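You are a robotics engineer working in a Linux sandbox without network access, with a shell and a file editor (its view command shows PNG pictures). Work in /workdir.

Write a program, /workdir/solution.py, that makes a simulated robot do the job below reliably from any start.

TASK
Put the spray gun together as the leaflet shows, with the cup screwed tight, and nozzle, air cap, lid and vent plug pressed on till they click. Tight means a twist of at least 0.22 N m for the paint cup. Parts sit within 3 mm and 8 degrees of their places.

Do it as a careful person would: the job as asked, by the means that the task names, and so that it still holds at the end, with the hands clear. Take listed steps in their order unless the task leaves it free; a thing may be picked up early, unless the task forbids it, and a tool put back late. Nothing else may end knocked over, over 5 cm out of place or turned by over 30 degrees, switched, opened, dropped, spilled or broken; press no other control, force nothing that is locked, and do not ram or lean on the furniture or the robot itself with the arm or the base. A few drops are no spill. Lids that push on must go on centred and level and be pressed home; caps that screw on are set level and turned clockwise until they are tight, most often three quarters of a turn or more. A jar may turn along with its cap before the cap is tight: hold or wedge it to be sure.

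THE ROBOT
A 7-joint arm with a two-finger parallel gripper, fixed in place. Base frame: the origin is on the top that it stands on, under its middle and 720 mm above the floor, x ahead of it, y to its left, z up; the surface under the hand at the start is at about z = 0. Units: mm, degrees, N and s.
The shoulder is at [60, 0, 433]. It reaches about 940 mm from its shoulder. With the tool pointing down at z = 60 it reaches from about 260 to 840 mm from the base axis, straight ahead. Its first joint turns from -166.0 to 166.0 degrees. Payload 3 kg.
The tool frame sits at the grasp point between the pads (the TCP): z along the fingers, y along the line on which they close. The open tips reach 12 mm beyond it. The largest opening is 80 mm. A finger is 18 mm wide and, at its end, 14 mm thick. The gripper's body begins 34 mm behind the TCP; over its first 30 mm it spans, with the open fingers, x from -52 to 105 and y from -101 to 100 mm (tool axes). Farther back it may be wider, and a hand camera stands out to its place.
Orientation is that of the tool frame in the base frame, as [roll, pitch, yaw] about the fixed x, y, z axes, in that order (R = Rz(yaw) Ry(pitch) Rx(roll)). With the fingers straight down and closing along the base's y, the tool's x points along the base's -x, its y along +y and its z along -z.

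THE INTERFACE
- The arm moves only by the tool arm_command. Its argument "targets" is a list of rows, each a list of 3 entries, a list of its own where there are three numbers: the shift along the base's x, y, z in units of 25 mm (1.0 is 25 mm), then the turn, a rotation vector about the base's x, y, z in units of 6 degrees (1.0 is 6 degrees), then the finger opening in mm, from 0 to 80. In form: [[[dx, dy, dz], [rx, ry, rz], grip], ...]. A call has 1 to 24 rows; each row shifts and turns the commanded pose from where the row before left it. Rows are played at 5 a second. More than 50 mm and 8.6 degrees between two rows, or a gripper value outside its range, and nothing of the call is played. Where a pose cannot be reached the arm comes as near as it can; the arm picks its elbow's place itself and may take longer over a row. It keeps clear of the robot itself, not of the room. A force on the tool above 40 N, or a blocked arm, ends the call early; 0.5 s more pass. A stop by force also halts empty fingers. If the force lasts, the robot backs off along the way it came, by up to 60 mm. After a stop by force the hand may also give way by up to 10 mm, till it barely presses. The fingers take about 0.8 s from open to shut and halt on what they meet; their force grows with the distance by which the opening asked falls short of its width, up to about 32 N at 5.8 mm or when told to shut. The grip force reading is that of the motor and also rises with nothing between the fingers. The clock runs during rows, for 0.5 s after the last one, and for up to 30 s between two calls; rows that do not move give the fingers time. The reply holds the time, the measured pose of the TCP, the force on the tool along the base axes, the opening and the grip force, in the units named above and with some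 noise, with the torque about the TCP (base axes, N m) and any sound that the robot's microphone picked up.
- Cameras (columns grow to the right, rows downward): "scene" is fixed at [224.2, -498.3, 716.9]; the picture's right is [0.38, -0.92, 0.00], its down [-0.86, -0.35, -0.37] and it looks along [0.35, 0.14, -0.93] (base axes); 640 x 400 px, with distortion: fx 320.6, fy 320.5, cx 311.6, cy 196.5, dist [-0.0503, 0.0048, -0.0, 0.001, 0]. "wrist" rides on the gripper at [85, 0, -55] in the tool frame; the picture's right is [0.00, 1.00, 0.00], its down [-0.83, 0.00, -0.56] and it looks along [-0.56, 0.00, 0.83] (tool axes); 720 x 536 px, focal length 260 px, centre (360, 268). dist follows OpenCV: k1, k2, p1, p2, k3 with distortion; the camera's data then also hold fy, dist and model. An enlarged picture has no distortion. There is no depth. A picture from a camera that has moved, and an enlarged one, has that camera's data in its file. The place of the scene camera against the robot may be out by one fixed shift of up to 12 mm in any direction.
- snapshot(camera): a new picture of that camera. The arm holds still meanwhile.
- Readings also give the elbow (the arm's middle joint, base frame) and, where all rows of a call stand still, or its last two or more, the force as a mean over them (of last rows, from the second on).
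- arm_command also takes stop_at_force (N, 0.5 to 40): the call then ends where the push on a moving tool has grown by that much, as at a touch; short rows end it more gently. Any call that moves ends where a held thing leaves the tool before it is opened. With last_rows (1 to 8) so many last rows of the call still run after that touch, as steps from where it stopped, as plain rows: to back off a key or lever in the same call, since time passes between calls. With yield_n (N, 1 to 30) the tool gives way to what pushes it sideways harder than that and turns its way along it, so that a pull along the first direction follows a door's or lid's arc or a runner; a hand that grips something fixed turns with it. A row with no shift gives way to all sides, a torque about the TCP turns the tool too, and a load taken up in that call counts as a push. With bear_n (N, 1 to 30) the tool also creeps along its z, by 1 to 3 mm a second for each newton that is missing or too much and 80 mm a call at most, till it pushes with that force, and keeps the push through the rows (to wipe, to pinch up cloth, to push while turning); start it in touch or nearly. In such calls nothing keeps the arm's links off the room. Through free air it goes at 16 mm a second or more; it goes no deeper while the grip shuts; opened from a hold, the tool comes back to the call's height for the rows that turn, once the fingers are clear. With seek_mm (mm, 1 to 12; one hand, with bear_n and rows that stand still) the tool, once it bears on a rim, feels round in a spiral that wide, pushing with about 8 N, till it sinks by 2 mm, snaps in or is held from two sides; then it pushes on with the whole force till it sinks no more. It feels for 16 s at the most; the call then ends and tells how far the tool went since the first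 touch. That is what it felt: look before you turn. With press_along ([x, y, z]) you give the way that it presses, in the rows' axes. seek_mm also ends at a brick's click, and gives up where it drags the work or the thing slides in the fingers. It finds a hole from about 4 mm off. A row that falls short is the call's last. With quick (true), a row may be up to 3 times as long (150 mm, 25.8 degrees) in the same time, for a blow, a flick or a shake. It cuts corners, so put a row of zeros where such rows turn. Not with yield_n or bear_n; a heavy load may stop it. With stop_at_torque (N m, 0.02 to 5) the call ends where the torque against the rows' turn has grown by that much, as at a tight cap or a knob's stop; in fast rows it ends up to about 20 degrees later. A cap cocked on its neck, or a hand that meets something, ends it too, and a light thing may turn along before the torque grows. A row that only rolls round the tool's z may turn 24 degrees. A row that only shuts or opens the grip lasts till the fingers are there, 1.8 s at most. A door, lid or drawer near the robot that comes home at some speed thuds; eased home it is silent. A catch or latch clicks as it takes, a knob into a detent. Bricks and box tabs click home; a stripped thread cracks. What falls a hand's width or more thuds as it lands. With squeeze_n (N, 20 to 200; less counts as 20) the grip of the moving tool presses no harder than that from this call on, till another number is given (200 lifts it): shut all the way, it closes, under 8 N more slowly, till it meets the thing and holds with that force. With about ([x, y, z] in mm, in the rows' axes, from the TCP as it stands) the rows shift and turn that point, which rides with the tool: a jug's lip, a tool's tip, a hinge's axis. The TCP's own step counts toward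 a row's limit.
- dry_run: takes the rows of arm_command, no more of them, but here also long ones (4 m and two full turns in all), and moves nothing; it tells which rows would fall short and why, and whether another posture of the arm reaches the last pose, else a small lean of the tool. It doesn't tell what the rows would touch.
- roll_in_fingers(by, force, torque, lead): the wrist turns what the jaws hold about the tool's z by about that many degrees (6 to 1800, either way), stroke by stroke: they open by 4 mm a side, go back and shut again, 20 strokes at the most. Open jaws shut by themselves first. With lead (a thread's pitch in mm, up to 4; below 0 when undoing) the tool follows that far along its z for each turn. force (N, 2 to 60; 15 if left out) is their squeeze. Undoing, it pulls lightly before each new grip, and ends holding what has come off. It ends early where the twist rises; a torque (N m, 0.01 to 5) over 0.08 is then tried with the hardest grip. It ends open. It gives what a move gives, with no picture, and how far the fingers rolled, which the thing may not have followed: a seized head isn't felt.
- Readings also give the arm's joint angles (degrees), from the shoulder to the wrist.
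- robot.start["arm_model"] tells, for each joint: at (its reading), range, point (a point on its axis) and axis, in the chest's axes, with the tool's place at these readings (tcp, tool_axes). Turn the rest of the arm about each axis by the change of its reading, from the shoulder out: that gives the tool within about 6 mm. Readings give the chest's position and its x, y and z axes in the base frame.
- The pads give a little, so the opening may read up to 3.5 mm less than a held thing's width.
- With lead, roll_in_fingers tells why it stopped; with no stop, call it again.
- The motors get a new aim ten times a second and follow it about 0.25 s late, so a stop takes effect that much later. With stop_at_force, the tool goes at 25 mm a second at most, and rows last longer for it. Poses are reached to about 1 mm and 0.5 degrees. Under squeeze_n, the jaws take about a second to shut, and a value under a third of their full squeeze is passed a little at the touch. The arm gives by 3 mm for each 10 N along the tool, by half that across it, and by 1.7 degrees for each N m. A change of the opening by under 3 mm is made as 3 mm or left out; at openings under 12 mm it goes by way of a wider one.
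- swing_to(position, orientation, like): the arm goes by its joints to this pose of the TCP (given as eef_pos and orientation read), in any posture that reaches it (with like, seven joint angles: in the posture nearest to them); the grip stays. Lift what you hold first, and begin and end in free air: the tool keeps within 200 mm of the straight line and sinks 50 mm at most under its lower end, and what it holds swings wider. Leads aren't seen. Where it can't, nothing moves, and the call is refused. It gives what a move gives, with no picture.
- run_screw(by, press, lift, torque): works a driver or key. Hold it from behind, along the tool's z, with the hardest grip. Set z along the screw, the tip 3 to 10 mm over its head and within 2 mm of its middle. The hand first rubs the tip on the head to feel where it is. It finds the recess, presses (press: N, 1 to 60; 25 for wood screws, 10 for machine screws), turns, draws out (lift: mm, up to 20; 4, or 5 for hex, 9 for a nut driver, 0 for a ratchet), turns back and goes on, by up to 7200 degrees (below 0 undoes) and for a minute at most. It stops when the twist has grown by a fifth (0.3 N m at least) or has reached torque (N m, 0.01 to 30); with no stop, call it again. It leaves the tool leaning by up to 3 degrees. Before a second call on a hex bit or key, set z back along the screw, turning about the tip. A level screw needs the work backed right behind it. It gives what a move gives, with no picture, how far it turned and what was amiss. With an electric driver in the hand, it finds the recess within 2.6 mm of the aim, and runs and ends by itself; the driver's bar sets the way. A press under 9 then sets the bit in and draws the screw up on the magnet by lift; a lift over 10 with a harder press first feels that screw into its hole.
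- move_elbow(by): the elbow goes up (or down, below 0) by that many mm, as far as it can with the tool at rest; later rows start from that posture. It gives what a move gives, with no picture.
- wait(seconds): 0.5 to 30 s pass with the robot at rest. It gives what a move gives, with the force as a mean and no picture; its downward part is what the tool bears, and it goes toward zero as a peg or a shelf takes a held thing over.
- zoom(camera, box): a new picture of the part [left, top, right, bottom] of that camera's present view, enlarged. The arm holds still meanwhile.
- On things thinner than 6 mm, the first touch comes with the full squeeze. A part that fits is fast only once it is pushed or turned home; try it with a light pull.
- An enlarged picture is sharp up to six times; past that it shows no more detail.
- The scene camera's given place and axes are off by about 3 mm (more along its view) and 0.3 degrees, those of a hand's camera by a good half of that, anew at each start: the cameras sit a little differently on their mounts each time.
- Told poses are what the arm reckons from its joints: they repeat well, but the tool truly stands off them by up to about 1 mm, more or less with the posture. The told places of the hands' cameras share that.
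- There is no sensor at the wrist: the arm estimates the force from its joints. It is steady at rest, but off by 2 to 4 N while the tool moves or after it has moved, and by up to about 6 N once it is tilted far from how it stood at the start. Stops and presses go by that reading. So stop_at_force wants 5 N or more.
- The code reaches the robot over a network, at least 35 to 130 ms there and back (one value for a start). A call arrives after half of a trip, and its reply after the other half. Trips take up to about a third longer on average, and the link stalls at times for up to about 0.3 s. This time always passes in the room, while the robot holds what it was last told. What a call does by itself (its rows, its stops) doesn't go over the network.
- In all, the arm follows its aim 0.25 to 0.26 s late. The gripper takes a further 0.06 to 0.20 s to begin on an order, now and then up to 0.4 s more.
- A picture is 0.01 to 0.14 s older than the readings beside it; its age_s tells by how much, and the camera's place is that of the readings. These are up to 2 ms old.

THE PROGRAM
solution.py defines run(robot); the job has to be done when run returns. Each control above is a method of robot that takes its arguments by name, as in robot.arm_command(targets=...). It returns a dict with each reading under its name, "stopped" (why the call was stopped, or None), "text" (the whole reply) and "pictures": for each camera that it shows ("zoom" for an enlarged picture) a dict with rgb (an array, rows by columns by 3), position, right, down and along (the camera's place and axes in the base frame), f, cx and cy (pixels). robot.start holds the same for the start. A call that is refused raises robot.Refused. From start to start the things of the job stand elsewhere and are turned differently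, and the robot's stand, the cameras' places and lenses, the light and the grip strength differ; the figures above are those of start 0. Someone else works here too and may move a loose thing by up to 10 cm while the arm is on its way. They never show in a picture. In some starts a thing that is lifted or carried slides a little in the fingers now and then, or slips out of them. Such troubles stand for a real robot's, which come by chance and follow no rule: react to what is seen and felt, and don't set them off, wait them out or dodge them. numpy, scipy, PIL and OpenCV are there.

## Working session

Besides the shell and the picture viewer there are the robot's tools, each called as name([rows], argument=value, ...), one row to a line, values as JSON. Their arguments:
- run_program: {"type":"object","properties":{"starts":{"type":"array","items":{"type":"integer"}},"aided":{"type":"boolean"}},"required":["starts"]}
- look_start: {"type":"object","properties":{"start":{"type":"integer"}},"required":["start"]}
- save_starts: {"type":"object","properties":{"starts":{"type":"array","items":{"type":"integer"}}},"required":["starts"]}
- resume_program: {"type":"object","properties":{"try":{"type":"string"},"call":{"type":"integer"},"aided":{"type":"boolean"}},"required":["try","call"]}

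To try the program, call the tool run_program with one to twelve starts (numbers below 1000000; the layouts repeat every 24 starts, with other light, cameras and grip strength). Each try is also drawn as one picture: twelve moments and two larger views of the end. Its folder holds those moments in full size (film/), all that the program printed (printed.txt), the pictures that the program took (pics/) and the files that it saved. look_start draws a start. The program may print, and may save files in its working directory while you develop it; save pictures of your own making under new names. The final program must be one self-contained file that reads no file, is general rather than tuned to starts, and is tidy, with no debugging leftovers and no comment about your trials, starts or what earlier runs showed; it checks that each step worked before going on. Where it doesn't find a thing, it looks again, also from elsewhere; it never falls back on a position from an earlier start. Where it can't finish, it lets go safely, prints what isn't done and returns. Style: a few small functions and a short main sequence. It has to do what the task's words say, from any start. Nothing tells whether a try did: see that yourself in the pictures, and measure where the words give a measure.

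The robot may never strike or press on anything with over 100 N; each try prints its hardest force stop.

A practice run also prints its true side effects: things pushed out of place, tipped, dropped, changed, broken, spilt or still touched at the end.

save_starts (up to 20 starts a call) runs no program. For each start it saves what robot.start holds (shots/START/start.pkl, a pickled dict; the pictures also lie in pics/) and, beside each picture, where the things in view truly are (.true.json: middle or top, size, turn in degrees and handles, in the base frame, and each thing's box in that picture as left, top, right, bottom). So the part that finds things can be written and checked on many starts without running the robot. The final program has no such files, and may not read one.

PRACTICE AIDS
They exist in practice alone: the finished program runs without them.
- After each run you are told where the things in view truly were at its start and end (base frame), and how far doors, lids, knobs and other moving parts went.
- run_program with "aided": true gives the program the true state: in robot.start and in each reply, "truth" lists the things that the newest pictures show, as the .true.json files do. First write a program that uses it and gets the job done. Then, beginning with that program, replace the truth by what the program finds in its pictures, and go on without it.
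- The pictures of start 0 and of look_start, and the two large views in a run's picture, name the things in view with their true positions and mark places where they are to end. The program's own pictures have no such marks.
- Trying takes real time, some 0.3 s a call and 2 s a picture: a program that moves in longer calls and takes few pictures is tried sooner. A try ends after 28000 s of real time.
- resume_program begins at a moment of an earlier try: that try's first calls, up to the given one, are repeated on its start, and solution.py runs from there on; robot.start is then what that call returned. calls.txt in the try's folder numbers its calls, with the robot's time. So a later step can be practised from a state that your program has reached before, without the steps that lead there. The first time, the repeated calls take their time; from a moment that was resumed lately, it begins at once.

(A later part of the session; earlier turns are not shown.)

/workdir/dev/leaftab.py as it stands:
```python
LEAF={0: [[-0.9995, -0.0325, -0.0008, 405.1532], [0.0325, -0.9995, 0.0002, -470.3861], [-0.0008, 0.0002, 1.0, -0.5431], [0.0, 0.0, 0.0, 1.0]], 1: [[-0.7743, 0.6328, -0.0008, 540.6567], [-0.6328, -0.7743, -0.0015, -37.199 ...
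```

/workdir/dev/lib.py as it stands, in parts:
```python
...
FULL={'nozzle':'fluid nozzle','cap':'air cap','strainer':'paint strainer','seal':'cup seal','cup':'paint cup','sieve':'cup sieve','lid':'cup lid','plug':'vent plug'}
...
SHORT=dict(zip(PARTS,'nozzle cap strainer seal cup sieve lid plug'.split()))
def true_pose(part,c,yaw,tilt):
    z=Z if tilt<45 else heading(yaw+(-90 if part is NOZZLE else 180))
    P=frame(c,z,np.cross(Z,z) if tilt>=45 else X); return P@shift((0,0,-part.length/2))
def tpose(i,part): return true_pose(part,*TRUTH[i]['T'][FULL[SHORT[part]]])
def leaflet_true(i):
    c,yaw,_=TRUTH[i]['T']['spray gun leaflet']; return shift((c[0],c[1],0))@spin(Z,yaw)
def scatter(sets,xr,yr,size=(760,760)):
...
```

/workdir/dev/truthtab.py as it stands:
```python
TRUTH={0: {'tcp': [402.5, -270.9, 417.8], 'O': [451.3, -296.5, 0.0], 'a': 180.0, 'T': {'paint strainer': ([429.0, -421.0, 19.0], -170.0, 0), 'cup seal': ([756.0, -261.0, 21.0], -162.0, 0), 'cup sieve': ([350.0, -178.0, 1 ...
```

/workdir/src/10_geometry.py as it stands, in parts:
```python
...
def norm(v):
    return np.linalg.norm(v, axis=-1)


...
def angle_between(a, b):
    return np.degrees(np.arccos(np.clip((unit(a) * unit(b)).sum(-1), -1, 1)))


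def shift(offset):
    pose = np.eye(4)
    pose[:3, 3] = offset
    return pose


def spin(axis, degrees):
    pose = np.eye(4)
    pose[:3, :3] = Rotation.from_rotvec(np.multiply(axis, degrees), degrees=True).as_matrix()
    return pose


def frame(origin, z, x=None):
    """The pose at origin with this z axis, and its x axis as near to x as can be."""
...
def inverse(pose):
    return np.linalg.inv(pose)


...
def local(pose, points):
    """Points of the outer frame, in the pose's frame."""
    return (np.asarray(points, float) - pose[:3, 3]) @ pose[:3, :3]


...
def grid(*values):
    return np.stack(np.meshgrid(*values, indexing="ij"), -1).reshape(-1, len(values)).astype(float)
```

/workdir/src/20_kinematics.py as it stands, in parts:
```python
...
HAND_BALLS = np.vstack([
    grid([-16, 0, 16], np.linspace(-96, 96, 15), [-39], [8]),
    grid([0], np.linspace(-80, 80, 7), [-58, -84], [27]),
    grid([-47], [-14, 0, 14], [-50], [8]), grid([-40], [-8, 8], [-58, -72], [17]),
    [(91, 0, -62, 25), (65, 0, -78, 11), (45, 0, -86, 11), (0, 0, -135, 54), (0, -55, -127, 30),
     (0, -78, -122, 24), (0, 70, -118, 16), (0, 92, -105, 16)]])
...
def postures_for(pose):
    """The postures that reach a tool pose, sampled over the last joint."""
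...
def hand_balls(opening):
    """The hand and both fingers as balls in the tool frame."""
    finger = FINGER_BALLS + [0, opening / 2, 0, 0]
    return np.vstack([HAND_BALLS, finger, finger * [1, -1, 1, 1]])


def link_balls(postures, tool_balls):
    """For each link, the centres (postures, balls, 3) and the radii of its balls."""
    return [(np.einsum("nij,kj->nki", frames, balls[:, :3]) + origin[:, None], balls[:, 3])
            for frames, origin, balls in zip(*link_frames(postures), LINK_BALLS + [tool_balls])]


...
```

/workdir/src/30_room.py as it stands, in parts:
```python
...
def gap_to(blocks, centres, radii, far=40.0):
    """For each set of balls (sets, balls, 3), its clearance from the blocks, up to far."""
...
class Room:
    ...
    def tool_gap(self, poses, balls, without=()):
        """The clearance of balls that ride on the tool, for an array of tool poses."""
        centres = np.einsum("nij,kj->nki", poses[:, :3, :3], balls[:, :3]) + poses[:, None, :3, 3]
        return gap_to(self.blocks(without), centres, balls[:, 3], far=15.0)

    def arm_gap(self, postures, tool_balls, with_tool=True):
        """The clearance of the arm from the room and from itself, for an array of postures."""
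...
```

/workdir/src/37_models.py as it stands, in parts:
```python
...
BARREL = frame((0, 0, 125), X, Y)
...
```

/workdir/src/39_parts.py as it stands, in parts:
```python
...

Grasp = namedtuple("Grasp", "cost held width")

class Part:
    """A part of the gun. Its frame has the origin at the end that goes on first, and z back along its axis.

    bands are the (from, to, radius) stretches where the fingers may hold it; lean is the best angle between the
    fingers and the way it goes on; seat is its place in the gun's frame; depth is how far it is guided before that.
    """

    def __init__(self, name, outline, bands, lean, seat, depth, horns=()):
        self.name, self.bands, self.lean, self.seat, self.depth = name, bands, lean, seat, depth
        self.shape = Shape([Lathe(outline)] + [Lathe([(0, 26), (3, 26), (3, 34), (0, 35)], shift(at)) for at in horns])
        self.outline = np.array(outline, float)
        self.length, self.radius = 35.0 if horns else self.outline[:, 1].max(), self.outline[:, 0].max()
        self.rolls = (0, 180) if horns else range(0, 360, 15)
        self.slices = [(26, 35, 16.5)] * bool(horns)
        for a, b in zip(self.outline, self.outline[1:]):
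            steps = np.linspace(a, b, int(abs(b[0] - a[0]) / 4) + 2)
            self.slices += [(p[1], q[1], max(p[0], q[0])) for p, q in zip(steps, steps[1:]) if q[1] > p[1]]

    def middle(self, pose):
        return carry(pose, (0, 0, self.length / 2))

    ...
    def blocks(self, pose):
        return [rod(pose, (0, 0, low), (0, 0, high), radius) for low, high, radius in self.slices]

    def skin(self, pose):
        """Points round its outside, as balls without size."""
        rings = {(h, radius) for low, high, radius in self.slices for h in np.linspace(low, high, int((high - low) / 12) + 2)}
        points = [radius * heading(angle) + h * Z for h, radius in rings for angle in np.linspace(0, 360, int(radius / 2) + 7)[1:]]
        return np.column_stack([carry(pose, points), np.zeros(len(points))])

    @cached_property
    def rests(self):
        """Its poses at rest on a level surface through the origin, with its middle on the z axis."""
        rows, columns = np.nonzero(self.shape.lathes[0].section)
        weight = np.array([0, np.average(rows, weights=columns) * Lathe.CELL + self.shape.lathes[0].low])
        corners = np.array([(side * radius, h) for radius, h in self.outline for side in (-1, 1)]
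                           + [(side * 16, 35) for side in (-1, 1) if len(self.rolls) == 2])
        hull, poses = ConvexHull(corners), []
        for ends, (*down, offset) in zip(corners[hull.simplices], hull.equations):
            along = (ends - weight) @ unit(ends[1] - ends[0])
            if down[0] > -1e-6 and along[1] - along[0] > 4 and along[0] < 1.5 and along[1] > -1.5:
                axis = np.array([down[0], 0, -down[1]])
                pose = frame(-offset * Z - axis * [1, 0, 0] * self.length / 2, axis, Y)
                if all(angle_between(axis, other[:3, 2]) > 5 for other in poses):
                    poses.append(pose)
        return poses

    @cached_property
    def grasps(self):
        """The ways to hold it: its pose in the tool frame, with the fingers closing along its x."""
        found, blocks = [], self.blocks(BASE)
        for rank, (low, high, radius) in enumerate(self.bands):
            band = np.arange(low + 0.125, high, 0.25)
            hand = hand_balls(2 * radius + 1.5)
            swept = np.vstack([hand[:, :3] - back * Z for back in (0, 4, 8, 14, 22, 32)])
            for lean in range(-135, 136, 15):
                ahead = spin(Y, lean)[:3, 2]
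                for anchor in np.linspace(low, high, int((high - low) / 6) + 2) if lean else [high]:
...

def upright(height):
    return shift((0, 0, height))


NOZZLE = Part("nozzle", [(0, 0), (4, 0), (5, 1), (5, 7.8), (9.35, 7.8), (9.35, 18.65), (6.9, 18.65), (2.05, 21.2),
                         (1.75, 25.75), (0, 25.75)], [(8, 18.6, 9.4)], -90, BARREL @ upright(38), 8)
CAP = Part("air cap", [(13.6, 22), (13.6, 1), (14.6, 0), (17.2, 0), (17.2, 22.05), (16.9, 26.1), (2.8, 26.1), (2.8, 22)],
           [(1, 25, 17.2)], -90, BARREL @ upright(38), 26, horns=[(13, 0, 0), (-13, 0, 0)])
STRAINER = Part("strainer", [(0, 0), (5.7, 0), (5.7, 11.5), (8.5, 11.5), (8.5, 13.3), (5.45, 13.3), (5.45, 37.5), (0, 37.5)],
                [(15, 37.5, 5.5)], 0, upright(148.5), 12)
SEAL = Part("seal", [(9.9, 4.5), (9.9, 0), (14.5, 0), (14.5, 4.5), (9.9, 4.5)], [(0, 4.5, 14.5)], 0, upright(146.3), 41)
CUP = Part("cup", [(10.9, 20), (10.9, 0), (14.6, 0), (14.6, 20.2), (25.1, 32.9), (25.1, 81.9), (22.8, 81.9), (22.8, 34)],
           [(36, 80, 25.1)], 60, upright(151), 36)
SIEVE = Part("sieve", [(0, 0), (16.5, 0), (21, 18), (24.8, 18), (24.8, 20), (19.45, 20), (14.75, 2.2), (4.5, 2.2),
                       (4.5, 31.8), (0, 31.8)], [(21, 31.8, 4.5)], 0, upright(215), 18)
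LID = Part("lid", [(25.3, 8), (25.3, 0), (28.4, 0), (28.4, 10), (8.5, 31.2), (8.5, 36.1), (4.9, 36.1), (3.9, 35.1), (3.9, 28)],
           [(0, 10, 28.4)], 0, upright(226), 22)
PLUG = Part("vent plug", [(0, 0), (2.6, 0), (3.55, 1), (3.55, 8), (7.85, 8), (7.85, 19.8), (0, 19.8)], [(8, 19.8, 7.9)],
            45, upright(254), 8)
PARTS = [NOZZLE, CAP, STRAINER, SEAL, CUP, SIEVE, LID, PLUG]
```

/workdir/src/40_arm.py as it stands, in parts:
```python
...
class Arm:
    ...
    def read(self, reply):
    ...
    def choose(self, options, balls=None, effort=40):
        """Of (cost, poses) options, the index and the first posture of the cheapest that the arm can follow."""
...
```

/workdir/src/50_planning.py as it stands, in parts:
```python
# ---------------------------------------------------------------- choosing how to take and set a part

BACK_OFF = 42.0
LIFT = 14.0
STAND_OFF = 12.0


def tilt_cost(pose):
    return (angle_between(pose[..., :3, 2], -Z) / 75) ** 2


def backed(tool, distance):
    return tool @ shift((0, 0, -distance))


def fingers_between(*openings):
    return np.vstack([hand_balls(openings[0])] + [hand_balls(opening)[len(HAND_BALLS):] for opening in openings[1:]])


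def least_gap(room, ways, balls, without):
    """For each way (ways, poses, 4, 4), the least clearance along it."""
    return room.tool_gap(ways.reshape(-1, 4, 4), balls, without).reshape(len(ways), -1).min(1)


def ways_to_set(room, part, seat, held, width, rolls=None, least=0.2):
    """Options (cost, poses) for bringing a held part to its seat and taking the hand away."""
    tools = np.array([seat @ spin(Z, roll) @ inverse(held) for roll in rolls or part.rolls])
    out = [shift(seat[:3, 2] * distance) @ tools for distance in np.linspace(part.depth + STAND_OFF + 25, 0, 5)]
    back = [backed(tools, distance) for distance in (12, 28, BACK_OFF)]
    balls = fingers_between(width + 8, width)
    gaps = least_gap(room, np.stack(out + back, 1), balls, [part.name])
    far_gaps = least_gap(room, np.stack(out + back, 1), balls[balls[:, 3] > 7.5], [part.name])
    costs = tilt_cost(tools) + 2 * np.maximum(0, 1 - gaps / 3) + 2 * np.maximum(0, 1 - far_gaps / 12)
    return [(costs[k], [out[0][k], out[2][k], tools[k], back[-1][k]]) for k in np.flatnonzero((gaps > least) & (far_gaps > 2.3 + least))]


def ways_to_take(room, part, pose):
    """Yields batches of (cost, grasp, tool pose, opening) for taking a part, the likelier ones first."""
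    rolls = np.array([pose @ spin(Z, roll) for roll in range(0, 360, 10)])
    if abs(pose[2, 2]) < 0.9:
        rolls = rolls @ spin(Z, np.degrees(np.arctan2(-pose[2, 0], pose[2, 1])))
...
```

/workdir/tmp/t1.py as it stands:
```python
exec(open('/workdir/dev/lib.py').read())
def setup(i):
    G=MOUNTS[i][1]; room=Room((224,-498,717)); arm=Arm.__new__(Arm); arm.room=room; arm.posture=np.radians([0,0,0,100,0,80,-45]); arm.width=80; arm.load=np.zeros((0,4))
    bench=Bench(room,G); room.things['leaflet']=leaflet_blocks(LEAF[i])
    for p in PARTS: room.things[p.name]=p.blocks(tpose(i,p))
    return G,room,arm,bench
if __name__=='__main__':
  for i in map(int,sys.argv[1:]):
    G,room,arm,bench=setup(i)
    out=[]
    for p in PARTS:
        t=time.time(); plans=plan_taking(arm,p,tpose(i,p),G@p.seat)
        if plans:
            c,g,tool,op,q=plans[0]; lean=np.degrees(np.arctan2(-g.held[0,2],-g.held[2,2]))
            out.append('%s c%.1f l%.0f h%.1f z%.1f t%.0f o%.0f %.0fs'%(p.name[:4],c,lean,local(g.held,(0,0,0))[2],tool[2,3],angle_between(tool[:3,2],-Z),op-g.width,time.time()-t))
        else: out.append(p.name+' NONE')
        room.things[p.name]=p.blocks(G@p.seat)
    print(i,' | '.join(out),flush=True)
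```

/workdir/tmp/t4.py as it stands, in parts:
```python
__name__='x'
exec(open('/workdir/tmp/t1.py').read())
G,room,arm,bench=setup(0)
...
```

View /workdir/tmp/a.png

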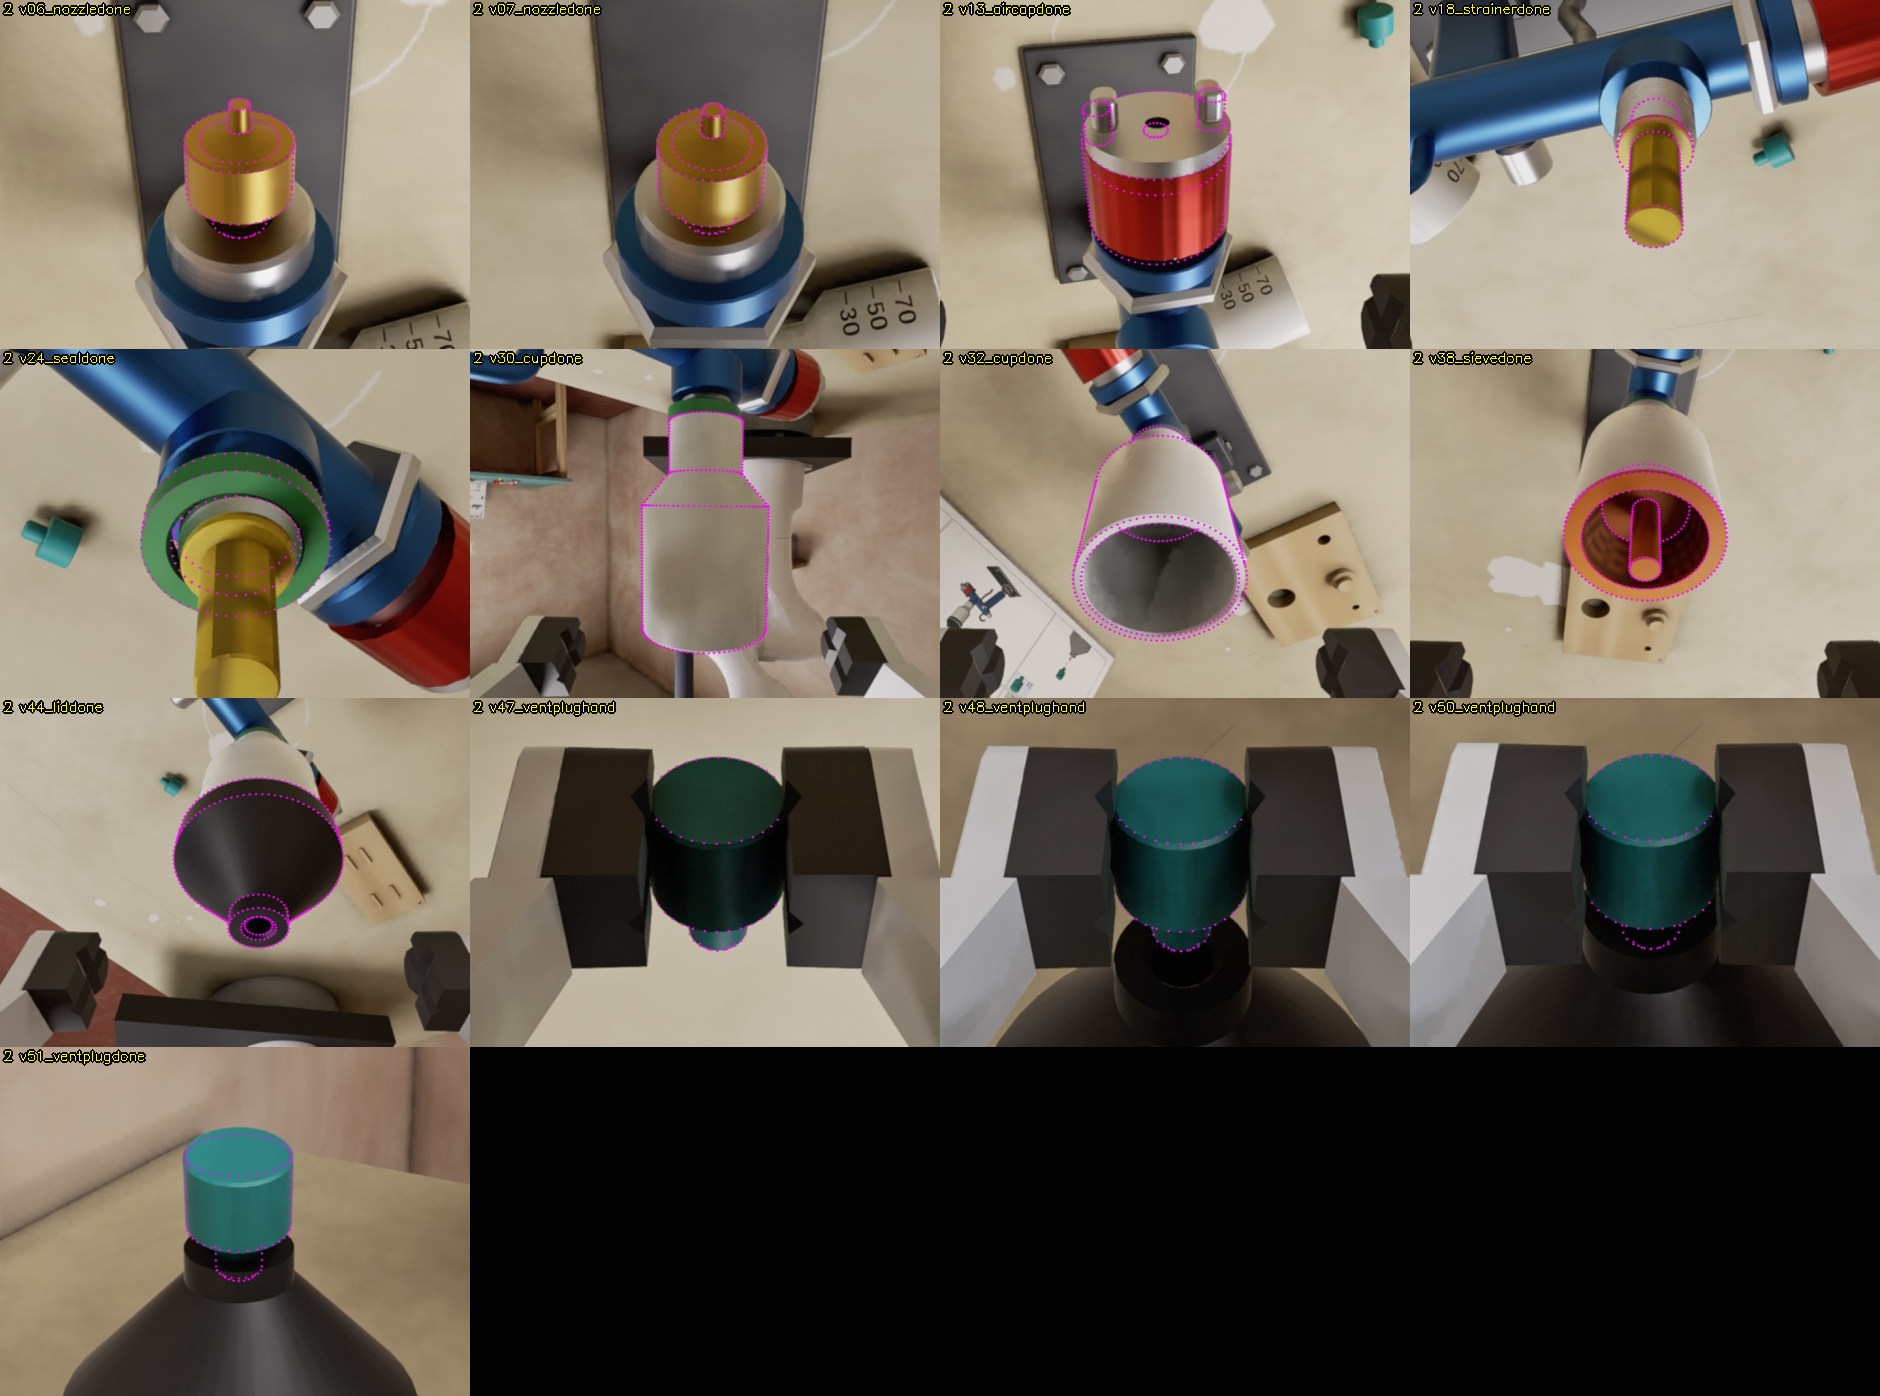

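```bash
cd /workdir; export OMP_NUM_THREADS=1 OPENBLAS_NUM_THREADS=1; python3 - <<'E'
s=open('src/39_parts.py').read()
i=s.index('    @cached_property\n    def grasps'); j=s.index('def upright')
s=s[:i]+'''    @cached_property
    def grasps(self):
        """For each lean of the fingers, the ways to hold it, the best first. The fingers close along its x."""
        low, high, radius = self.band
        half, found = (high - low) / 2, {}
        offsets = grid(np.arange(-half - 7, half + 7, max(0.75, half / 8)), np.arange(-9, 9.1, 1.0))
        for lean in np.arange(-135, 136, 7.5):
            aside, _, ahead = spin(Y, lean)[:3, :3].T
            middles = offsets @ [ahead, aside]
            band = middles[:, None] + np.linspace(-half, half, 90)[:, None] * ahead
            touching = np.abs(band).max(2) < PAD_HALF - 0.4
            touch = touching.mean(1) * 2 * half / min(2 * half, 14)
            off_middle = norm((band * touching[..., None]).sum(1)) / np.maximum(touching.sum(1), 1)
            costs = 5 * np.maximum(0, 1 - touch) + (off_middle / 7) ** 2 + (offsets[:, 0] / max(half, 20)) ** 2 / 3
            found[lean] = [Grasp(costs[k], frame(PAD_MIDDLE + middles[k] + (low + half) * ahead, -ahead, Y))
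                           for k in np.argsort(costs) if touch[k] > 0.5]
        return found


'''+s[j:]
s=s.replace('''Grasp = namedtuple("Grasp", "cost held width")''','''Grasp = namedtuple("Grasp", "cost held")
PAD_MIDDLE, PAD_HALF = 3.2 * Z, 8.8''')
s=s.replace('''    bands are the (from, to, radius) stretches where the fingers may hold it; lean is the best angle between the
    fingers and the way it goes on; seat is its place in the gun's frame; depth is how far it is guided before that.
''','''    band is the (from, to, radius) stretch where the fingers hold it, and lean the best angle between the fingers
    and the way it goes on. seat is its place in the gun's frame. It meets the gun at depth from there, and slides
    freely till it is proud of the seat by so much.
''')
s=s.replace('''def __init__(self, name, outline, bands, lean, seat, depth, horns=()):
        self.name, self.bands, self.lean, self.seat, self.depth = name, bands, lean, seat, depth
''','''def __init__(self, name, outline, band, lean, seat, depth, proud=0.0, horns=()):
        self.name, self.band, self.lean, self.seat, self.depth, self.proud = name, band, lean, seat, depth, proud
        self.width = 2 * band[2]
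''')
i=s.index('NOZZLE = ')
s=s[:i]+'''NOZZLE = Part("nozzle", [(0, 0), (4, 0), (5, 1), (5, 7.8), (9.35, 7.8), (9.35, 18.65), (6.9, 18.65), (2.05, 21.2),
                         (1.75, 25.75), (0, 25.75)], (8, 18.6, 9.4), -90, BARREL @ upright(38.1), 8, 3)
CAP = Part("air cap", [(13.6, 22), (13.6, 1), (14.6, 0), (17.2, 0), (17.2, 22.05), (16.9, 26.1), (2.8, 26.1), (2.8, 22)],
           (1, 25, 17.2), -90, BARREL @ upright(38), 26, horns=[(13, 0, 0), (-13, 0, 0)])
STRAINER = Part("strainer", [(0, 0), (5.7, 0), (5.7, 11.5), (8.5, 11.5), (8.5, 13.3), (5.45, 13.3), (5.45, 37.5), (0, 37.5)],
                (14, 37.5, 5.5), 0, upright(149.2), 11.5)
SEAL = Part("seal", [(9.9, 4.5), (9.9, 0), (14.5, 0), (14.5, 4.5), (9.9, 4.5)], (0, 4.5, 14.5), 0, upright(146.5), 41, 1)
CUP = Part("cup", [(10.9, 20), (10.9, 0), (14.6, 0), (14.6, 20.2), (25.1, 32.9), (25.1, 81.9), (22.8, 81.9), (22.8, 34)],
           (34, 81, 25.1), 60, upright(151), 36, 4)
SIEVE = Part("sieve", [(0, 0), (16.5, 0), (21, 18), (24.8, 18), (24.8, 20), (19.45, 20), (14.75, 2.2), (4.5, 2.2),
                       (4.5, 31.8), (0, 31.8)], (20.5, 31.8, 4.5), 0, upright(215), 18)
LID = Part("lid", [(25.3, 8), (25.3, 0), (28.4, 0), (28.4, 10), (8.5, 31.2), (8.5, 36.1), (4.9, 36.1), (3.9, 35.1), (3.9, 28)],
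           (0, 10, 28.4), 0, upright(226), 22)
PLUG = Part("vent plug", [(0, 0), (2.6, 0), (3.55, 1), (3.55, 8), (7.85, 8), (7.85, 19.8), (0, 19.8)], (8, 19.8, 7.9),
            45, upright(254), 8, 3)
PARTS = [NOZZLE, CAP, STRAINER, SEAL, CUP, SIEVE, LID, PLUG]


'''
open('src/39_parts.py','w').write(s)
open('src/50_planning.py','w').write('''# ---------------------------------------------------------------- choosing how to take and set a part

BACK_OFF = 42.0
LIFT = 14.0
STAND_OFF = 35.0

# The poses in which a part may be let go, the direction from which it comes, and from how far it is guided.
Goal = namedtuple("Goal", "poses out depth")
Plan = namedtuple("Plan", "cost tool opening posture")


def tilt_cost(pose):
    return (angle_between(pose[..., :3, 2], -Z) / 75) ** 2


def backed(tool, distance):
    return tool @ shift((0, 0, -distance))


def hovering(tool):
    return shift(LIFT * Z) @ backed(tool, BACK_OFF)


def least_gaps(room, ways, part, opening, width):
    """For each way (ways, poses, 4, 4), the least clearance of the fingers and of the hand's body along it."""
    fingers = np.vstack([hand_balls(opening)[len(HAND_BALLS):], hand_balls(width)[len(HAND_BALLS):]])
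    return [room.tool_gap(ways.reshape(-1, 4, 4), balls, [part.name]).reshape(len(ways), -1).min(1)
            for balls in (fingers, HAND_BALLS)]


def seat_goal(part, seat):
    return Goal(np.array([seat @ upright(part.proud) @ spin(Z, roll) for roll in part.rolls]), seat[:3, 2], part.depth)


def ways_to_set(room, part, goal, held, least=0.2):
    """Options (cost, poses) for bringing a held part to its goal and taking the hand away."""
    tools = goal.poses @ inverse(held)
    out = [shift(goal.out * distance) @ tools for distance in np.linspace(goal.depth + STAND_OFF, 0, 5)]
    back = [backed(tools, distance) for distance in (12, 28, BACK_OFF)]
    fingers, body = least_gaps(room, np.stack(out + back, 1), part, part.width + 8, part.width)
    costs = tilt_cost(tools) + np.maximum(0, 1 - fingers / 2) + 2 * np.maximum(0, 1 - body / 10)
    return [(costs[k], [out[0][k], out[2][k], tools[k], back[-1][k]])
            for k in np.flatnonzero((fingers > least) & (body > least + 2))]


def ways_to_take(room, part, pose, grasps, for_seat):
    """Of grasps that differ only by a shift, those that are free at this pose, as (cost, tool pose, opening)."""
    helds = np.array([grasp.held for grasp in grasps])
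    tools = pose @ inverse(helds)
    tips = grid([-9, 9], [-part.width / 2 - 17, part.width / 2 + 17], [-7, 12], [1]).T
    good = (tools @ tips)[:, 2].min(1) > part.skin(pose)[:, 2].min() + 0.6
    if for_seat:
        good &= (inverse(helds) @ tips)[:, 2].min(1) > part.band[0] - part.proud
    picked = []
    for k in np.flatnonzero(good):
        if len(picked) < 14 and (norm(helds[picked, :3, 3] - helds[k, :3, 3]) > max(2, part.length / 12)).all():
            picked.append(k)
    if not picked or room.tool_gap(tools[picked], HAND_BALLS, [part.name]).max() < 3:
        return []
    tools, costs = tools[picked], np.array([grasps[k].cost for k in picked])
    ways = np.stack([backed(tools, distance) for distance in (0, 5, 10, 16, 24, 33)] + [shift(LIFT * Z) @ tools, hovering(tools)], 1)
    hand = hand_balls(part.width + 1.5)
    centres = np.einsum("nwij,kj->nwki", ways[:, :6, :3, :3], hand[:, :3]) + ways[:, :6, None, :3, 3]
    own = gap_to(part.blocks(pose), centres.reshape(len(tools), -1, 3), np.tile(hand[:, 3], 6), far=1.0)
    carried = np.array([room.tool_gap(way[-2:], part.skin(helds[k]), [part.name]).min() for k, way in zip(picked, ways)])
    found = []
    for spare, extra in ((12, 0.0), (5, 1.0)):
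        opening = min(80.0, part.width + spare)
        fingers, body = least_gaps(room, ways, part, opening, part.width)
        beside = least_gaps(room, shift(3 * Z) @ ways[:, :4], part, opening, part.width)[0]
        total = (costs + extra + np.maximum(0, 1 - fingers / 1.5) + 3 * np.maximum(0, 1 - beside / 3.5)
                 + 2 * np.maximum(0, 1 - body / 12))
        found += [(total[k], tools[k], opening) for k in np.flatnonzero((fingers > 0.5) & (body > 3) & (own > 0.5) & (carried > 0))]
    return sorted(found, key=lambda way: way[0])


def plan_taking(arm, part, pose, goal, for_seat=True):
    """The best ways to take a part so that it can also be brought to the goal."""
    level = 0 if abs(pose[2, 2]) > 0.99 else np.degrees(np.arctan2(-pose[2, 0], pose[2, 1]))
    attitudes = []
    for lean, grasps in part.grasps.items():
        for turned in [pose @ spin(Z, level + roll) for roll in range(0, 360, 10)]:
            tool = turned @ inverse(grasps[0].held)
            if tool[2, 2] < 0:
                attitudes.append((abs(lean - part.lean) / 40 + tilt_cost(tool) + 3 * abs(tool[2, 1]), lean, turned))
    plans, setting = [], {}
    for base, lean, turned in sorted(attitudes, key=lambda attitude: attitude[0]):
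        if plans and base > min(plan.cost - least for plan, least in plans) - 0.2:
            break
        for cost, tool, opening in ways_to_take(arm.room, part, turned, part.grasps[lean], for_seat)[:3]:
            reached = arm.choose([(base + cost, [hovering(tool), backed(tool, 20), tool])], hand_balls(80))
            if not reached:
                break
            held = inverse(tool) @ (pose if part is CAP else turned)
            key = tuple(np.round(held[:3] * [10, 10, 10, 0.3]).ravel())
            if key not in setting:
                set_down = arm.choose(ways_to_set(arm.room, part, goal, held), hand_balls(part.width), effort=3)
                setting[key] = set_down[0][0] if set_down else np.inf
            if np.isfinite(setting[key]):
                plans.append((Plan(reached[0][0] + setting[key], tool, opening, reached[0][2]), min(cost + setting[key], 4)))
                break
    return sorted((plan for plan, _ in plans), key=lambda plan: plan.cost)


''')
s=open('tmp/t1.py').read()
s=s.replace("plan_taking(arm,p,tpose(i,p),G@p.seat)","plan_taking(arm,p,tpose(i,p),seat_goal(p,G@p.seat))")
s=s.replace("c,g,tool,op,q=plans[0]; lean=np.degrees(np.arctan2(-g.held[0,2],-g.held[2,2]))","c,tool,op,q=plans[0]; held=inverse(tool)@tpose(i,p); lean=np.degrees(np.arctan2(-held[0,2],-held[2,2]))")
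s=s.replace("'%s c%.1f l%.0f h%.1f z%.1f t%.0f o%.0f %.0fs'%(p.name[:4],c,lean,local(g.held,(0,0,0))[2],tool[2,3],angle_between(tool[:3,2],-Z),op-g.width,time.time()-t)","'%s c%.1f l%.0f t%.0f%s %.0fs'%(p.name[:4],c,lean,angle_between(tool[:3,2],-Z),'*'*bool(op-p.width<8),time.time()-t)")
s=s.replace("out.append(p.name+' NONE')","out.append(p.name+' NONE %.0fs'%(time.time()-t))")
open('tmp/t1.py','w').write(s)
s=open('dev/lib.py').read()
s=s.replace("def tpose(i,part): return true_pose(part,*TRUTH[i]['T'][FULL[SHORT[part]]])","def tpose(i,part):\n    c,yaw,tilt=TRUTH[i]['T'][FULL[SHORT[part]]]; P=true_pose(part,c,yaw-90*(part is PLUG and i in (2,9,16,21)),tilt)\n    base={NOZZLE:18,CAP:18}.get(part,max(z for z in (0,5,18,26) if z<part.skin(P)[:,2].min()+2)); return shift(Z*(base-part.skin(P)[:,2].min()))@P")
open('dev/lib.py','w').write(s)
E
(python3 tmp/t1.py $(seq 0 11) > tmp/o1.txt 2>&1 &  python3 tmp/t1.py $(seq 12 23) > tmp/o2.txt 2>&1; wait); cat tmp/o1.txt tmp/o2.txt
```

```text
0 nozz c1.7 l-90 t0 1s | air  c0.9 l-90 t0 1s | stra c1.9 l-0 t0 1s | seal c3.9 l-0 t0 2s | cup c2.9 l68 t23 2s | siev c1.2 l-0 t0 2s | lid c1.9 l-0 t0 4s | vent plug NONE 2s
1 nozz c2.0 l-90 t0 2s | air  c2.1 l-90 t10 3s | stra c2.6 l-38 t38 33s | seal c3.8 l-0 t0 1s | cup c2.3 l82 t7 1s | siev c1.1 l-0 t0 1s | lid c2.9 l-0 t0 6s | vent c6.3 l68 t23* 2s
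2 nozz c1.9 l-98 t7 1s | air  c1.3 l-90 t10 2s | stra c0.3 l-0 t0 1s | seal c3.7 l-0 t0 1s | cup c1.4 l60 t30 0s | siev c2.5 l-0 t0 1s | lid c2.0 l-0 t0 1s | vent c7.0 l90 t10 1s
3 nozz c2.2 l-90 t0 0s | air  c0.5 l-90 t0 0s | stra c1.2 l-0 t0 0s | seal NONE 3s | cup c1.7 l60 t30 0s | siev c1.2 l-0 t0 1s | lid c2.2 l-0 t0 6s | vent c4.5 l60 t30 0s
4 nozz c1.6 l-90 t0 0s | air  c1.4 l-90 t0 1s | stra c8.8 l-45 t45 31s | seal NONE 3s | cup c4.7 l75 t25 3s | siev c1.0 l-0 t0 1s | lid c1.7 l-0 t0 1s | vent c6.1 l53 t37 0s
5 nozz c1.7 l-90 t0 0s | air  c0.6 l-90 t0 0s | stra c0.5 l-0 t0 1s | seal c4.7 l-0 t0 5s | cup c2.0 l68 t23 0s | siev c3.2 l-0 t0 0s | lid c3.3 l8 t7 8s | vent c4.7 l75 t15 1s
6 nozz c1.8 l-90 t0 0s | air  c2.5 l-98 t7 1s | stra c0.4 l-0 t0 1s | seal c4.6 l-0 t0 6s | cup c2.6 l68 t23 0s | siev c1.2 l-0 t0 1s | lid c4.5 l-30 t30 13s | vent plug NONE 1s
7 nozz c1.9 l-90 t0 0s | air  c0.5 l-90 t0 0s | stra c1.6 l-0 t0 1s | seal NONE 4s | cup c4.5 l82 t7 0s | siev c1.1 l-0 t0 1s | lid c1.8 l-0 t0 3s | vent plug NONE 1s
8 nozz c1.7 l-90 t0 0s | air  c0.6 l-90 t0 0s | stra c0.4 l-0 t0 3s | seal c4.5 l-0 t0 2s | cup c2.9 l68 t23 1s | siev c1.4 l-0 t0 1s | lid c1.8 l-0 t0 1s | vent c4.8 l82 t7 1s
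9 nozz c1.9 l-90 t0 0s | air  c0.5 l-90 t0 0s | stra c1.5 l-0 t0 1s | seal c6.7 l8 t7 3s | cup NONE 2s | siev c2.2 l-0 t0 1s | lid c1.8 l-0 t0 1s | vent c8.8 l90 t0 1s
10 nozz c1.7 l-90 t0 0s | air  c0.9 l-90 t0 0s | stra c0.4 l-0 t0 1s | seal c4.0 l-0 t0 0s | cup c2.8 l67 t23 0s | siev c1.2 l-0 t0 2s | lid c1.9 l-0 t0 3s | vent plug NONE 1s
11 nozz c1.7 l-90 t0 0s | air  c0.5 l-90 t0 0s | stra c0.5 l-0 t0 3s | seal NONE 1s | cup NONE 2s | siev c1.2 l-0 t0 1s | lid c1.9 l-0 t0 1s | vent plug NONE 1s
12 nozz c2.0 l-90 t0 2s | air  c1.5 l-90 t0 3s | stra c1.8 l30 t30 26s | seal c6.2 l-0 t0 5s | cup c6.9 l53 t42* 2s | siev c1.6 l-0 t0 10s | lid c1.8 l-0 t0 3s | vent c5.9 l75 t15 2s
13 nozz c1.8 l-90 t0 0s | air  c2.5 l-98 t7 1s | stra c0.5 l-8 t7 4s | seal c4.6 l-0 t0 6s | cup c2.0 l75 t15 0s | siev c3.6 l-15 t15 3s | lid c1.9 l-0 t0 3s | vent c5.3 l82 t7 0s
14 nozz c1.8 l-90 t0 0s | air  c0.6 l-90 t0 0s | stra c2.7 l-0 t0 1s | seal NONE 1s | cup c3.6 l98 t7 1s | siev c1.2 l-0 t0 1s | lid c1.8 l-0 t0 1s | vent plug NONE 1s
15 nozz c1.7 l-90 t0 0s | air  c0.6 l-90 t0 0s | stra c5.5 l-60 t60 4s | seal NONE 1s | cup NONE 2s | siev c1.2 l-0 t0 3s | lid c2.0 l-0 t0 1s | vent c5.2 l98 t7 0s
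16 nozz c1.6 l-90 t0 0s | air  c1.1 l-90 t0 0s | stra c0.4 l-0 t0 1s | seal c3.9 l-0 t0 1s | cup c2.5 l60 t31 1s | siev c2.2 l-0 t0 16s | lid c4.8 l-15 t15 2s | vent c5.2 l45 t45 0s
17 nozz c2.0 l-90 t0 0s | air  c1.3 l-90 t0 0s | strainer NONE 6s | seal NONE 4s | cup c2.4 l75 t15 2s | siev c2.7 l-15 t15 5s | lid c2.1 l-0 t0 3s | vent plug NONE 1s
18 nozz c0.8 l-90 t0 0s | air  c1.5 l-90 t0 1s | stra c1.4 l-0 t0 0s | seal NONE 4s | cup NONE 2s | siev c1.1 l-0 t0 1s | lid c1.8 l-0 t0 1s | vent c7.6 l-98 t7 1s
19 nozz c1.8 l-90 t0 0s | air  c0.6 l-90 t0 0s | strainer NONE 4s | seal c4.7 l-0 t0 2s | cup c2.8 l75 t15 1s | siev c1.2 l-0 t0 1s | lid c2.3 l-0 t0 5s | vent plug NONE 1s
20 nozz c1.8 l-90 t0 0s | air  c0.6 l-90 t0 0s | stra c0.5 l-0 t0 1s | seal NONE 1s | cup c2.1 l75 t15 0s | siev c3.0 l-30 t30 13s | lid c1.9 l-0 t0 1s | vent plug NONE 1s
21 nozz c1.7 l-90 t0 0s | air  c0.5 l-90 t0 0s | stra c2.2 l-0 t0 1s | seal NONE 1s | cup c10.2 l83 t31* 2s | siev c1.7 l-0 t0 1s | lid c2.6 l-8 t7 4s | vent plug NONE 1s
22 nozz c1.6 l-90 t0 0s | air  c0.5 l-90 t0 0s | stra c3.0 l30 t30 2s | seal NONE 3s | cup c7.1 l98 t21 1s | siev c1.0 l-0 t0 0s | lid c1.7 l-0 t0 1s | vent c4.9 l68 t23 0s
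23 nozz c1.7 l-90 t0 0s | air  c0.6 l-90 t0 0s | stra c0.5 l-0 t0 1s | seal c4.7 l-0 t0 2s | cup c2.5 l82 t7 1s | siev c1.3 l-0 t0 1s | lid c2.0 l-0 t0 1s | vent c5.1 l75 t15 1s
```

```bash
cd /workdir; export OMP_NUM_THREADS=1 OPENBLAS_NUM_THREADS=1; cat > tmp/t4.py <<'E'
__name__='x'
exec(open('/workdir/tmp/t1.py').read())
from collections import Counter
def worst(room,poses,balls,without):
    r={n:gap_to(b,np.einsum("nij,kj->nki", poses[:, :3, :3], balls[:, :3]) + poses[:, None, :3, 3],balls[:,3]).min() for n,b in room.things.items() if n not in without}
    n=min(r,key=r.get); return n,round(r[n],1)
for a in sys.argv[1:]:
    i,k=map(int,a.split(':')); G,room,arm,bench=setup(i); part=PARTS[k]
    for p in PARTS[:k]: room.things[p.name]=p.blocks(G@p.seat)
    pose=tpose(i,part); print('==',i,part.name,local(G,part.middle(pose)),pose[:3,2]@G[:3,:3],'base',part.middle(pose),'leaf',local(G,LEAF[i][:3,3]))
    level = 0 if abs(pose[2, 2]) > 0.99 else np.degrees(np.arctan2(-pose[2, 0], pose[2, 1])); C=Counter(); ex={}
    for lean,grasps in part.grasps.items():
        for roll in range(0,360,10):
            turned=pose@spin(Z,level+roll); tool=turned@inverse(grasps[0].held)
            if tool[2,2]>0: continue
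            W=ways_to_take(room,part,turned,grasps,True)
            if not W:
                n=worst(room,tool[None],HAND_BALLS,[part.name]); key='hand '+n[0] if n[1]<3 else 'fingers'
                if key=='fingers': key+=' '+worst(room,tool[None],hand_balls(part.width+5)[len(HAND_BALLS):],[part.name])[0]
            else:
                tool=W[0][1]; Q=postures_for(tool)
                if not len(Q): key='reach'
                elif not arm.choose([(0,[hovering(tool),backed(tool,20),tool])],hand_balls(80)):
                    g=room.arm_gap(Q,hand_balls(80),False); q=Q[np.argmax(g)]; L=link_balls(q[None],hand_balls(80))
                    r={(n,l):gap_to(b,*L[l])[0] for n,b in room.things.items() for l in (2,3,4,5)}; n=min(r,key=r.get); key='arm %s %d'%n; n=g.max()
                    ex[key]=max(ex.get(key,-99),round(n))
                else:
                    o=ways_to_set(room,part,seat_goal(part,G@part.seat),inverse(tool)@turned); key='set l%d n%d'%(lean,len(o))
            C[key]+=1
    print(dict(C),ex)
E
python3 tmp/t4.py 0:7 6:7 7:7 10:7 11:7 14:7 17:7 19:7 20:7 21:7 3:3 7:3 11:3 14:3 15:3 18:3 20:3 21:3 9:4 11:4 15:4 18:4 17:2 19:2 2>&1 | sed 's/np.float64//g'
```

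```text
== 0 vent plug [-57.03  95.86   8.21] [ 0.45 -0.89  0.  ] base [ 508.   -394.      7.73] leaf [ 46. 172.  -0.]
{'hand table': 501, 'hand leaflet': 49, 'arm leaflet 5': 1, 'fingers table': 9, 'set l-120 n0': 1, 'hand gun': 111, 'hand fixtures': 5, 'arm cup 4': 1, 'arm lid 5': 5, 'arm lid 4': 1} {'arm leaflet 5': -11, 'arm cup 4': -28, 'arm lid 5': -3, 'arm lid 4': -21}
== 6 vent plug [-173.5    -5.48    7.6 ] [-0.96 -0.28  0.  ] base [342.   190.     7.73] leaf [-80. 208.  -0.]
{'hand table': 532, 'hand gun': 70, 'fingers table': 15, 'fingers fixtures': 4, 'hand fixtures': 63} {}
== 7 vent plug [-157.76   44.74    7.14] [0.14 0.99 0.  ] base [343.   708.     7.73] leaf [ 40. 188.  -0.]
{'hand table': 559, 'hand fixtures': 22, 'hand gun': 71, 'reach': 12, 'arm gun 5': 2, 'arm lid 5': 6, 'fingers table': 12} {'arm gun 5': -6, 'arm lid 5': -3}
== 10 vent plug [-78.17  73.79   8.29] [0.87 0.49 0.  ] base [ 529.   -372.      7.73] leaf [-50. 136.  -0.]
{'hand table': 436, 'hand gun': 104, 'hand leaflet': 144} {}
== 11 vent plug [-122.67    0.95   13.02] [ 0.95 -0.31  0.  ] base [277.   248.    12.73] leaf [ 52. 196.   0.]
{'hand table': 495, 'hand gun': 158, 'hand fixtures': 28, 'hand stand': 1, 'fingers table': 2} {}
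== 14 vent plug [-88.32 -57.3    7.45] [0.97 0.23 0.  ] base [368.   214.     7.73] leaf [-50. 212.  -0.]
{'hand table': 522, 'hand gun': 142, 'fingers fixtures': 1, 'fingers table': 3, 'hand fixtures': 16} {}
== 17 vent plug [-317.17   82.24    6.83] [0.92 0.4  0.  ] base [  78.   -179.      7.73] leaf [112. 144.   0.]
{'hand table': 471, 'hand stand': 182, 'hand fixtures': 31} {}
== 19 vent plug [-340.11  -92.87    6.84] [-0.49  0.87  0.  ] base [159.   155.     7.73] leaf [ -8. 220.  -0.]
{'hand table': 444, 'hand stand': 233, 'hand fixtures': 7} {}
== 20 vent plug [-179.38   29.79    7.63] [ 0.47  0.88 -0.  ] base [321.   179.     7.73] leaf [ 40. 204.   0.]
{'hand table': 548, 'hand fixtures': 36, 'fingers fixtures': 3, 'hand gun': 93, 'fingers table': 4} {}
== 21 vent plug [-364.46   20.97    7.39] [ 0.48 -0.88  0.  ] base [-14.   319.     7.73] leaf [-26. 176.  -0.]
{'hand table': 532, 'fingers fixtures': 30, 'hand stand': 89, 'hand fixtures': 32, 'fingers table': 1} {}
== 3 seal [-221.15  -35.83   18.89] [0. 0. 1.] base [228.   262.    20.25] leaf [-92. 224.  -0.]
{'hand table': 320, 'hand fixtures': 89, 'hand gun': 62, 'hand vent plug': 2, 'hand cup': 4, 'hand stand': 225, 'fingers fixtures': 198} {}
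== 7 seal [-247.71  -55.3    19.73] [ 0. -0.  1.] base [243.   798.    20.25] leaf [ 40. 188.  -0.]
{'hand table': 390, 'hand fixtures': 145, 'hand vent plug': 4, 'hand gun': 6, 'fingers fixtures': 327, 'reach': 28} {}
== 11 seal [-307.65  -17.41   20.21] [-0. -0.  1.] base [ 92.   230.    20.25] leaf [ 52. 196.   0.]
{'hand stand': 555, 'hand table': 285, 'hand fixtures': 57, 'fingers fixtures': 3} {}
== 14 seal [-318.87  -24.99   19.84] [-0. -0.  1.] base [182.    74.    20.25] leaf [-50. 212.  -0.]
{'hand stand': 594, 'hand table': 223, 'hand fixtures': 82, 'fingers fixtures': 1} {}
== 15 seal [-310.29  -50.53   21.15] [0. 0. 1.] base [191.    97.    20.25] leaf [-86. 196.  -0.]
{'hand stand': 570, 'hand table': 244, 'hand fixtures': 81, 'fingers fixtures': 5} {}
== 18 seal [-316.3    -1.94   20.95] [-0. -0.  1.] base [752.   474.    20.25] leaf [-56. 160.  -0.]
{'hand table': 382, 'hand leaflet': 8, 'hand fixtures': 145, 'fingers fixtures': 257, 'reach': 108} {}
== 20 seal [-309.19  -44.51   20.38] [0. 0. 1.] base [191.   105.    20.25] leaf [ 40. 204.   0.]
{'hand stand': 566, 'hand table': 245, 'hand fixtures': 89} {}
== 21 seal [-315.55  -57.08   19.93] [-0.  0.  1.] base [ 35.   241.    20.25] leaf [-26. 176.  -0.]
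{'hand stand': 579, 'hand table': 252, 'hand fixtures': 67, 'hand vent plug': 2} {}
== 9 cup [-41.05 111.33  24.22] [ 0.97 -0.26 -0.  ] base [409.   591.    24.72] leaf [-44. 176.  -0.]
{'hand table': 368, 'hand leaflet': 184, 'hand gun': 114, 'hand air cap': 14, 'hand fixtures': 3, 'hand seal': 1} {}
== 11 cup [-29.93 127.13  25.18] [ 0.99 -0.15  0.  ] base [370.   374.    24.72] leaf [ 52. 196.   0.]
{'hand table': 384, 'hand leaflet': 192, 'hand fixtures': 6, 'hand gun': 96, 'hand air cap': 6} {}
== 15 cup [-13.82 125.69  25.52] [ 1.    0.03 -0.  ] base [487.   274.    24.72] leaf [-86. 196.  -0.]
{'hand table': 357, 'hand leaflet': 216, 'hand gun': 80, 'hand seal': 1, 'hand air cap': 11, 'hand lid': 19} {}
== 18 cup [ 29.56 -58.64  25.99] [-1.    0.05 -0.  ] base [467.   270.    24.72] leaf [-56. 160.  -0.]
{'hand table': 442, 'hand air cap': 62, 'hand gun': 167, 'hand seal': 13} {}
== 17 strainer [-74.99  24.97  23.19] [-0. -0.  1.] base [ 210.   -390.     23.75] leaf [112. 144.   0.]
{'hand table': 270, 'hand gun': 575, 'hand leaflet': 23, 'hand fixtures': 22, 'hand air cap': 10} {}
== 19 strainer [-105.3    -5.36   22.93] [-0. -0.  1.] base [394.   242.    23.75] leaf [ -8. 220.  -0.]
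{'hand table': 251, 'hand fixtures': 41, 'hand gun': 539, 'hand cup': 68, 'hand seal': 1} {}
```

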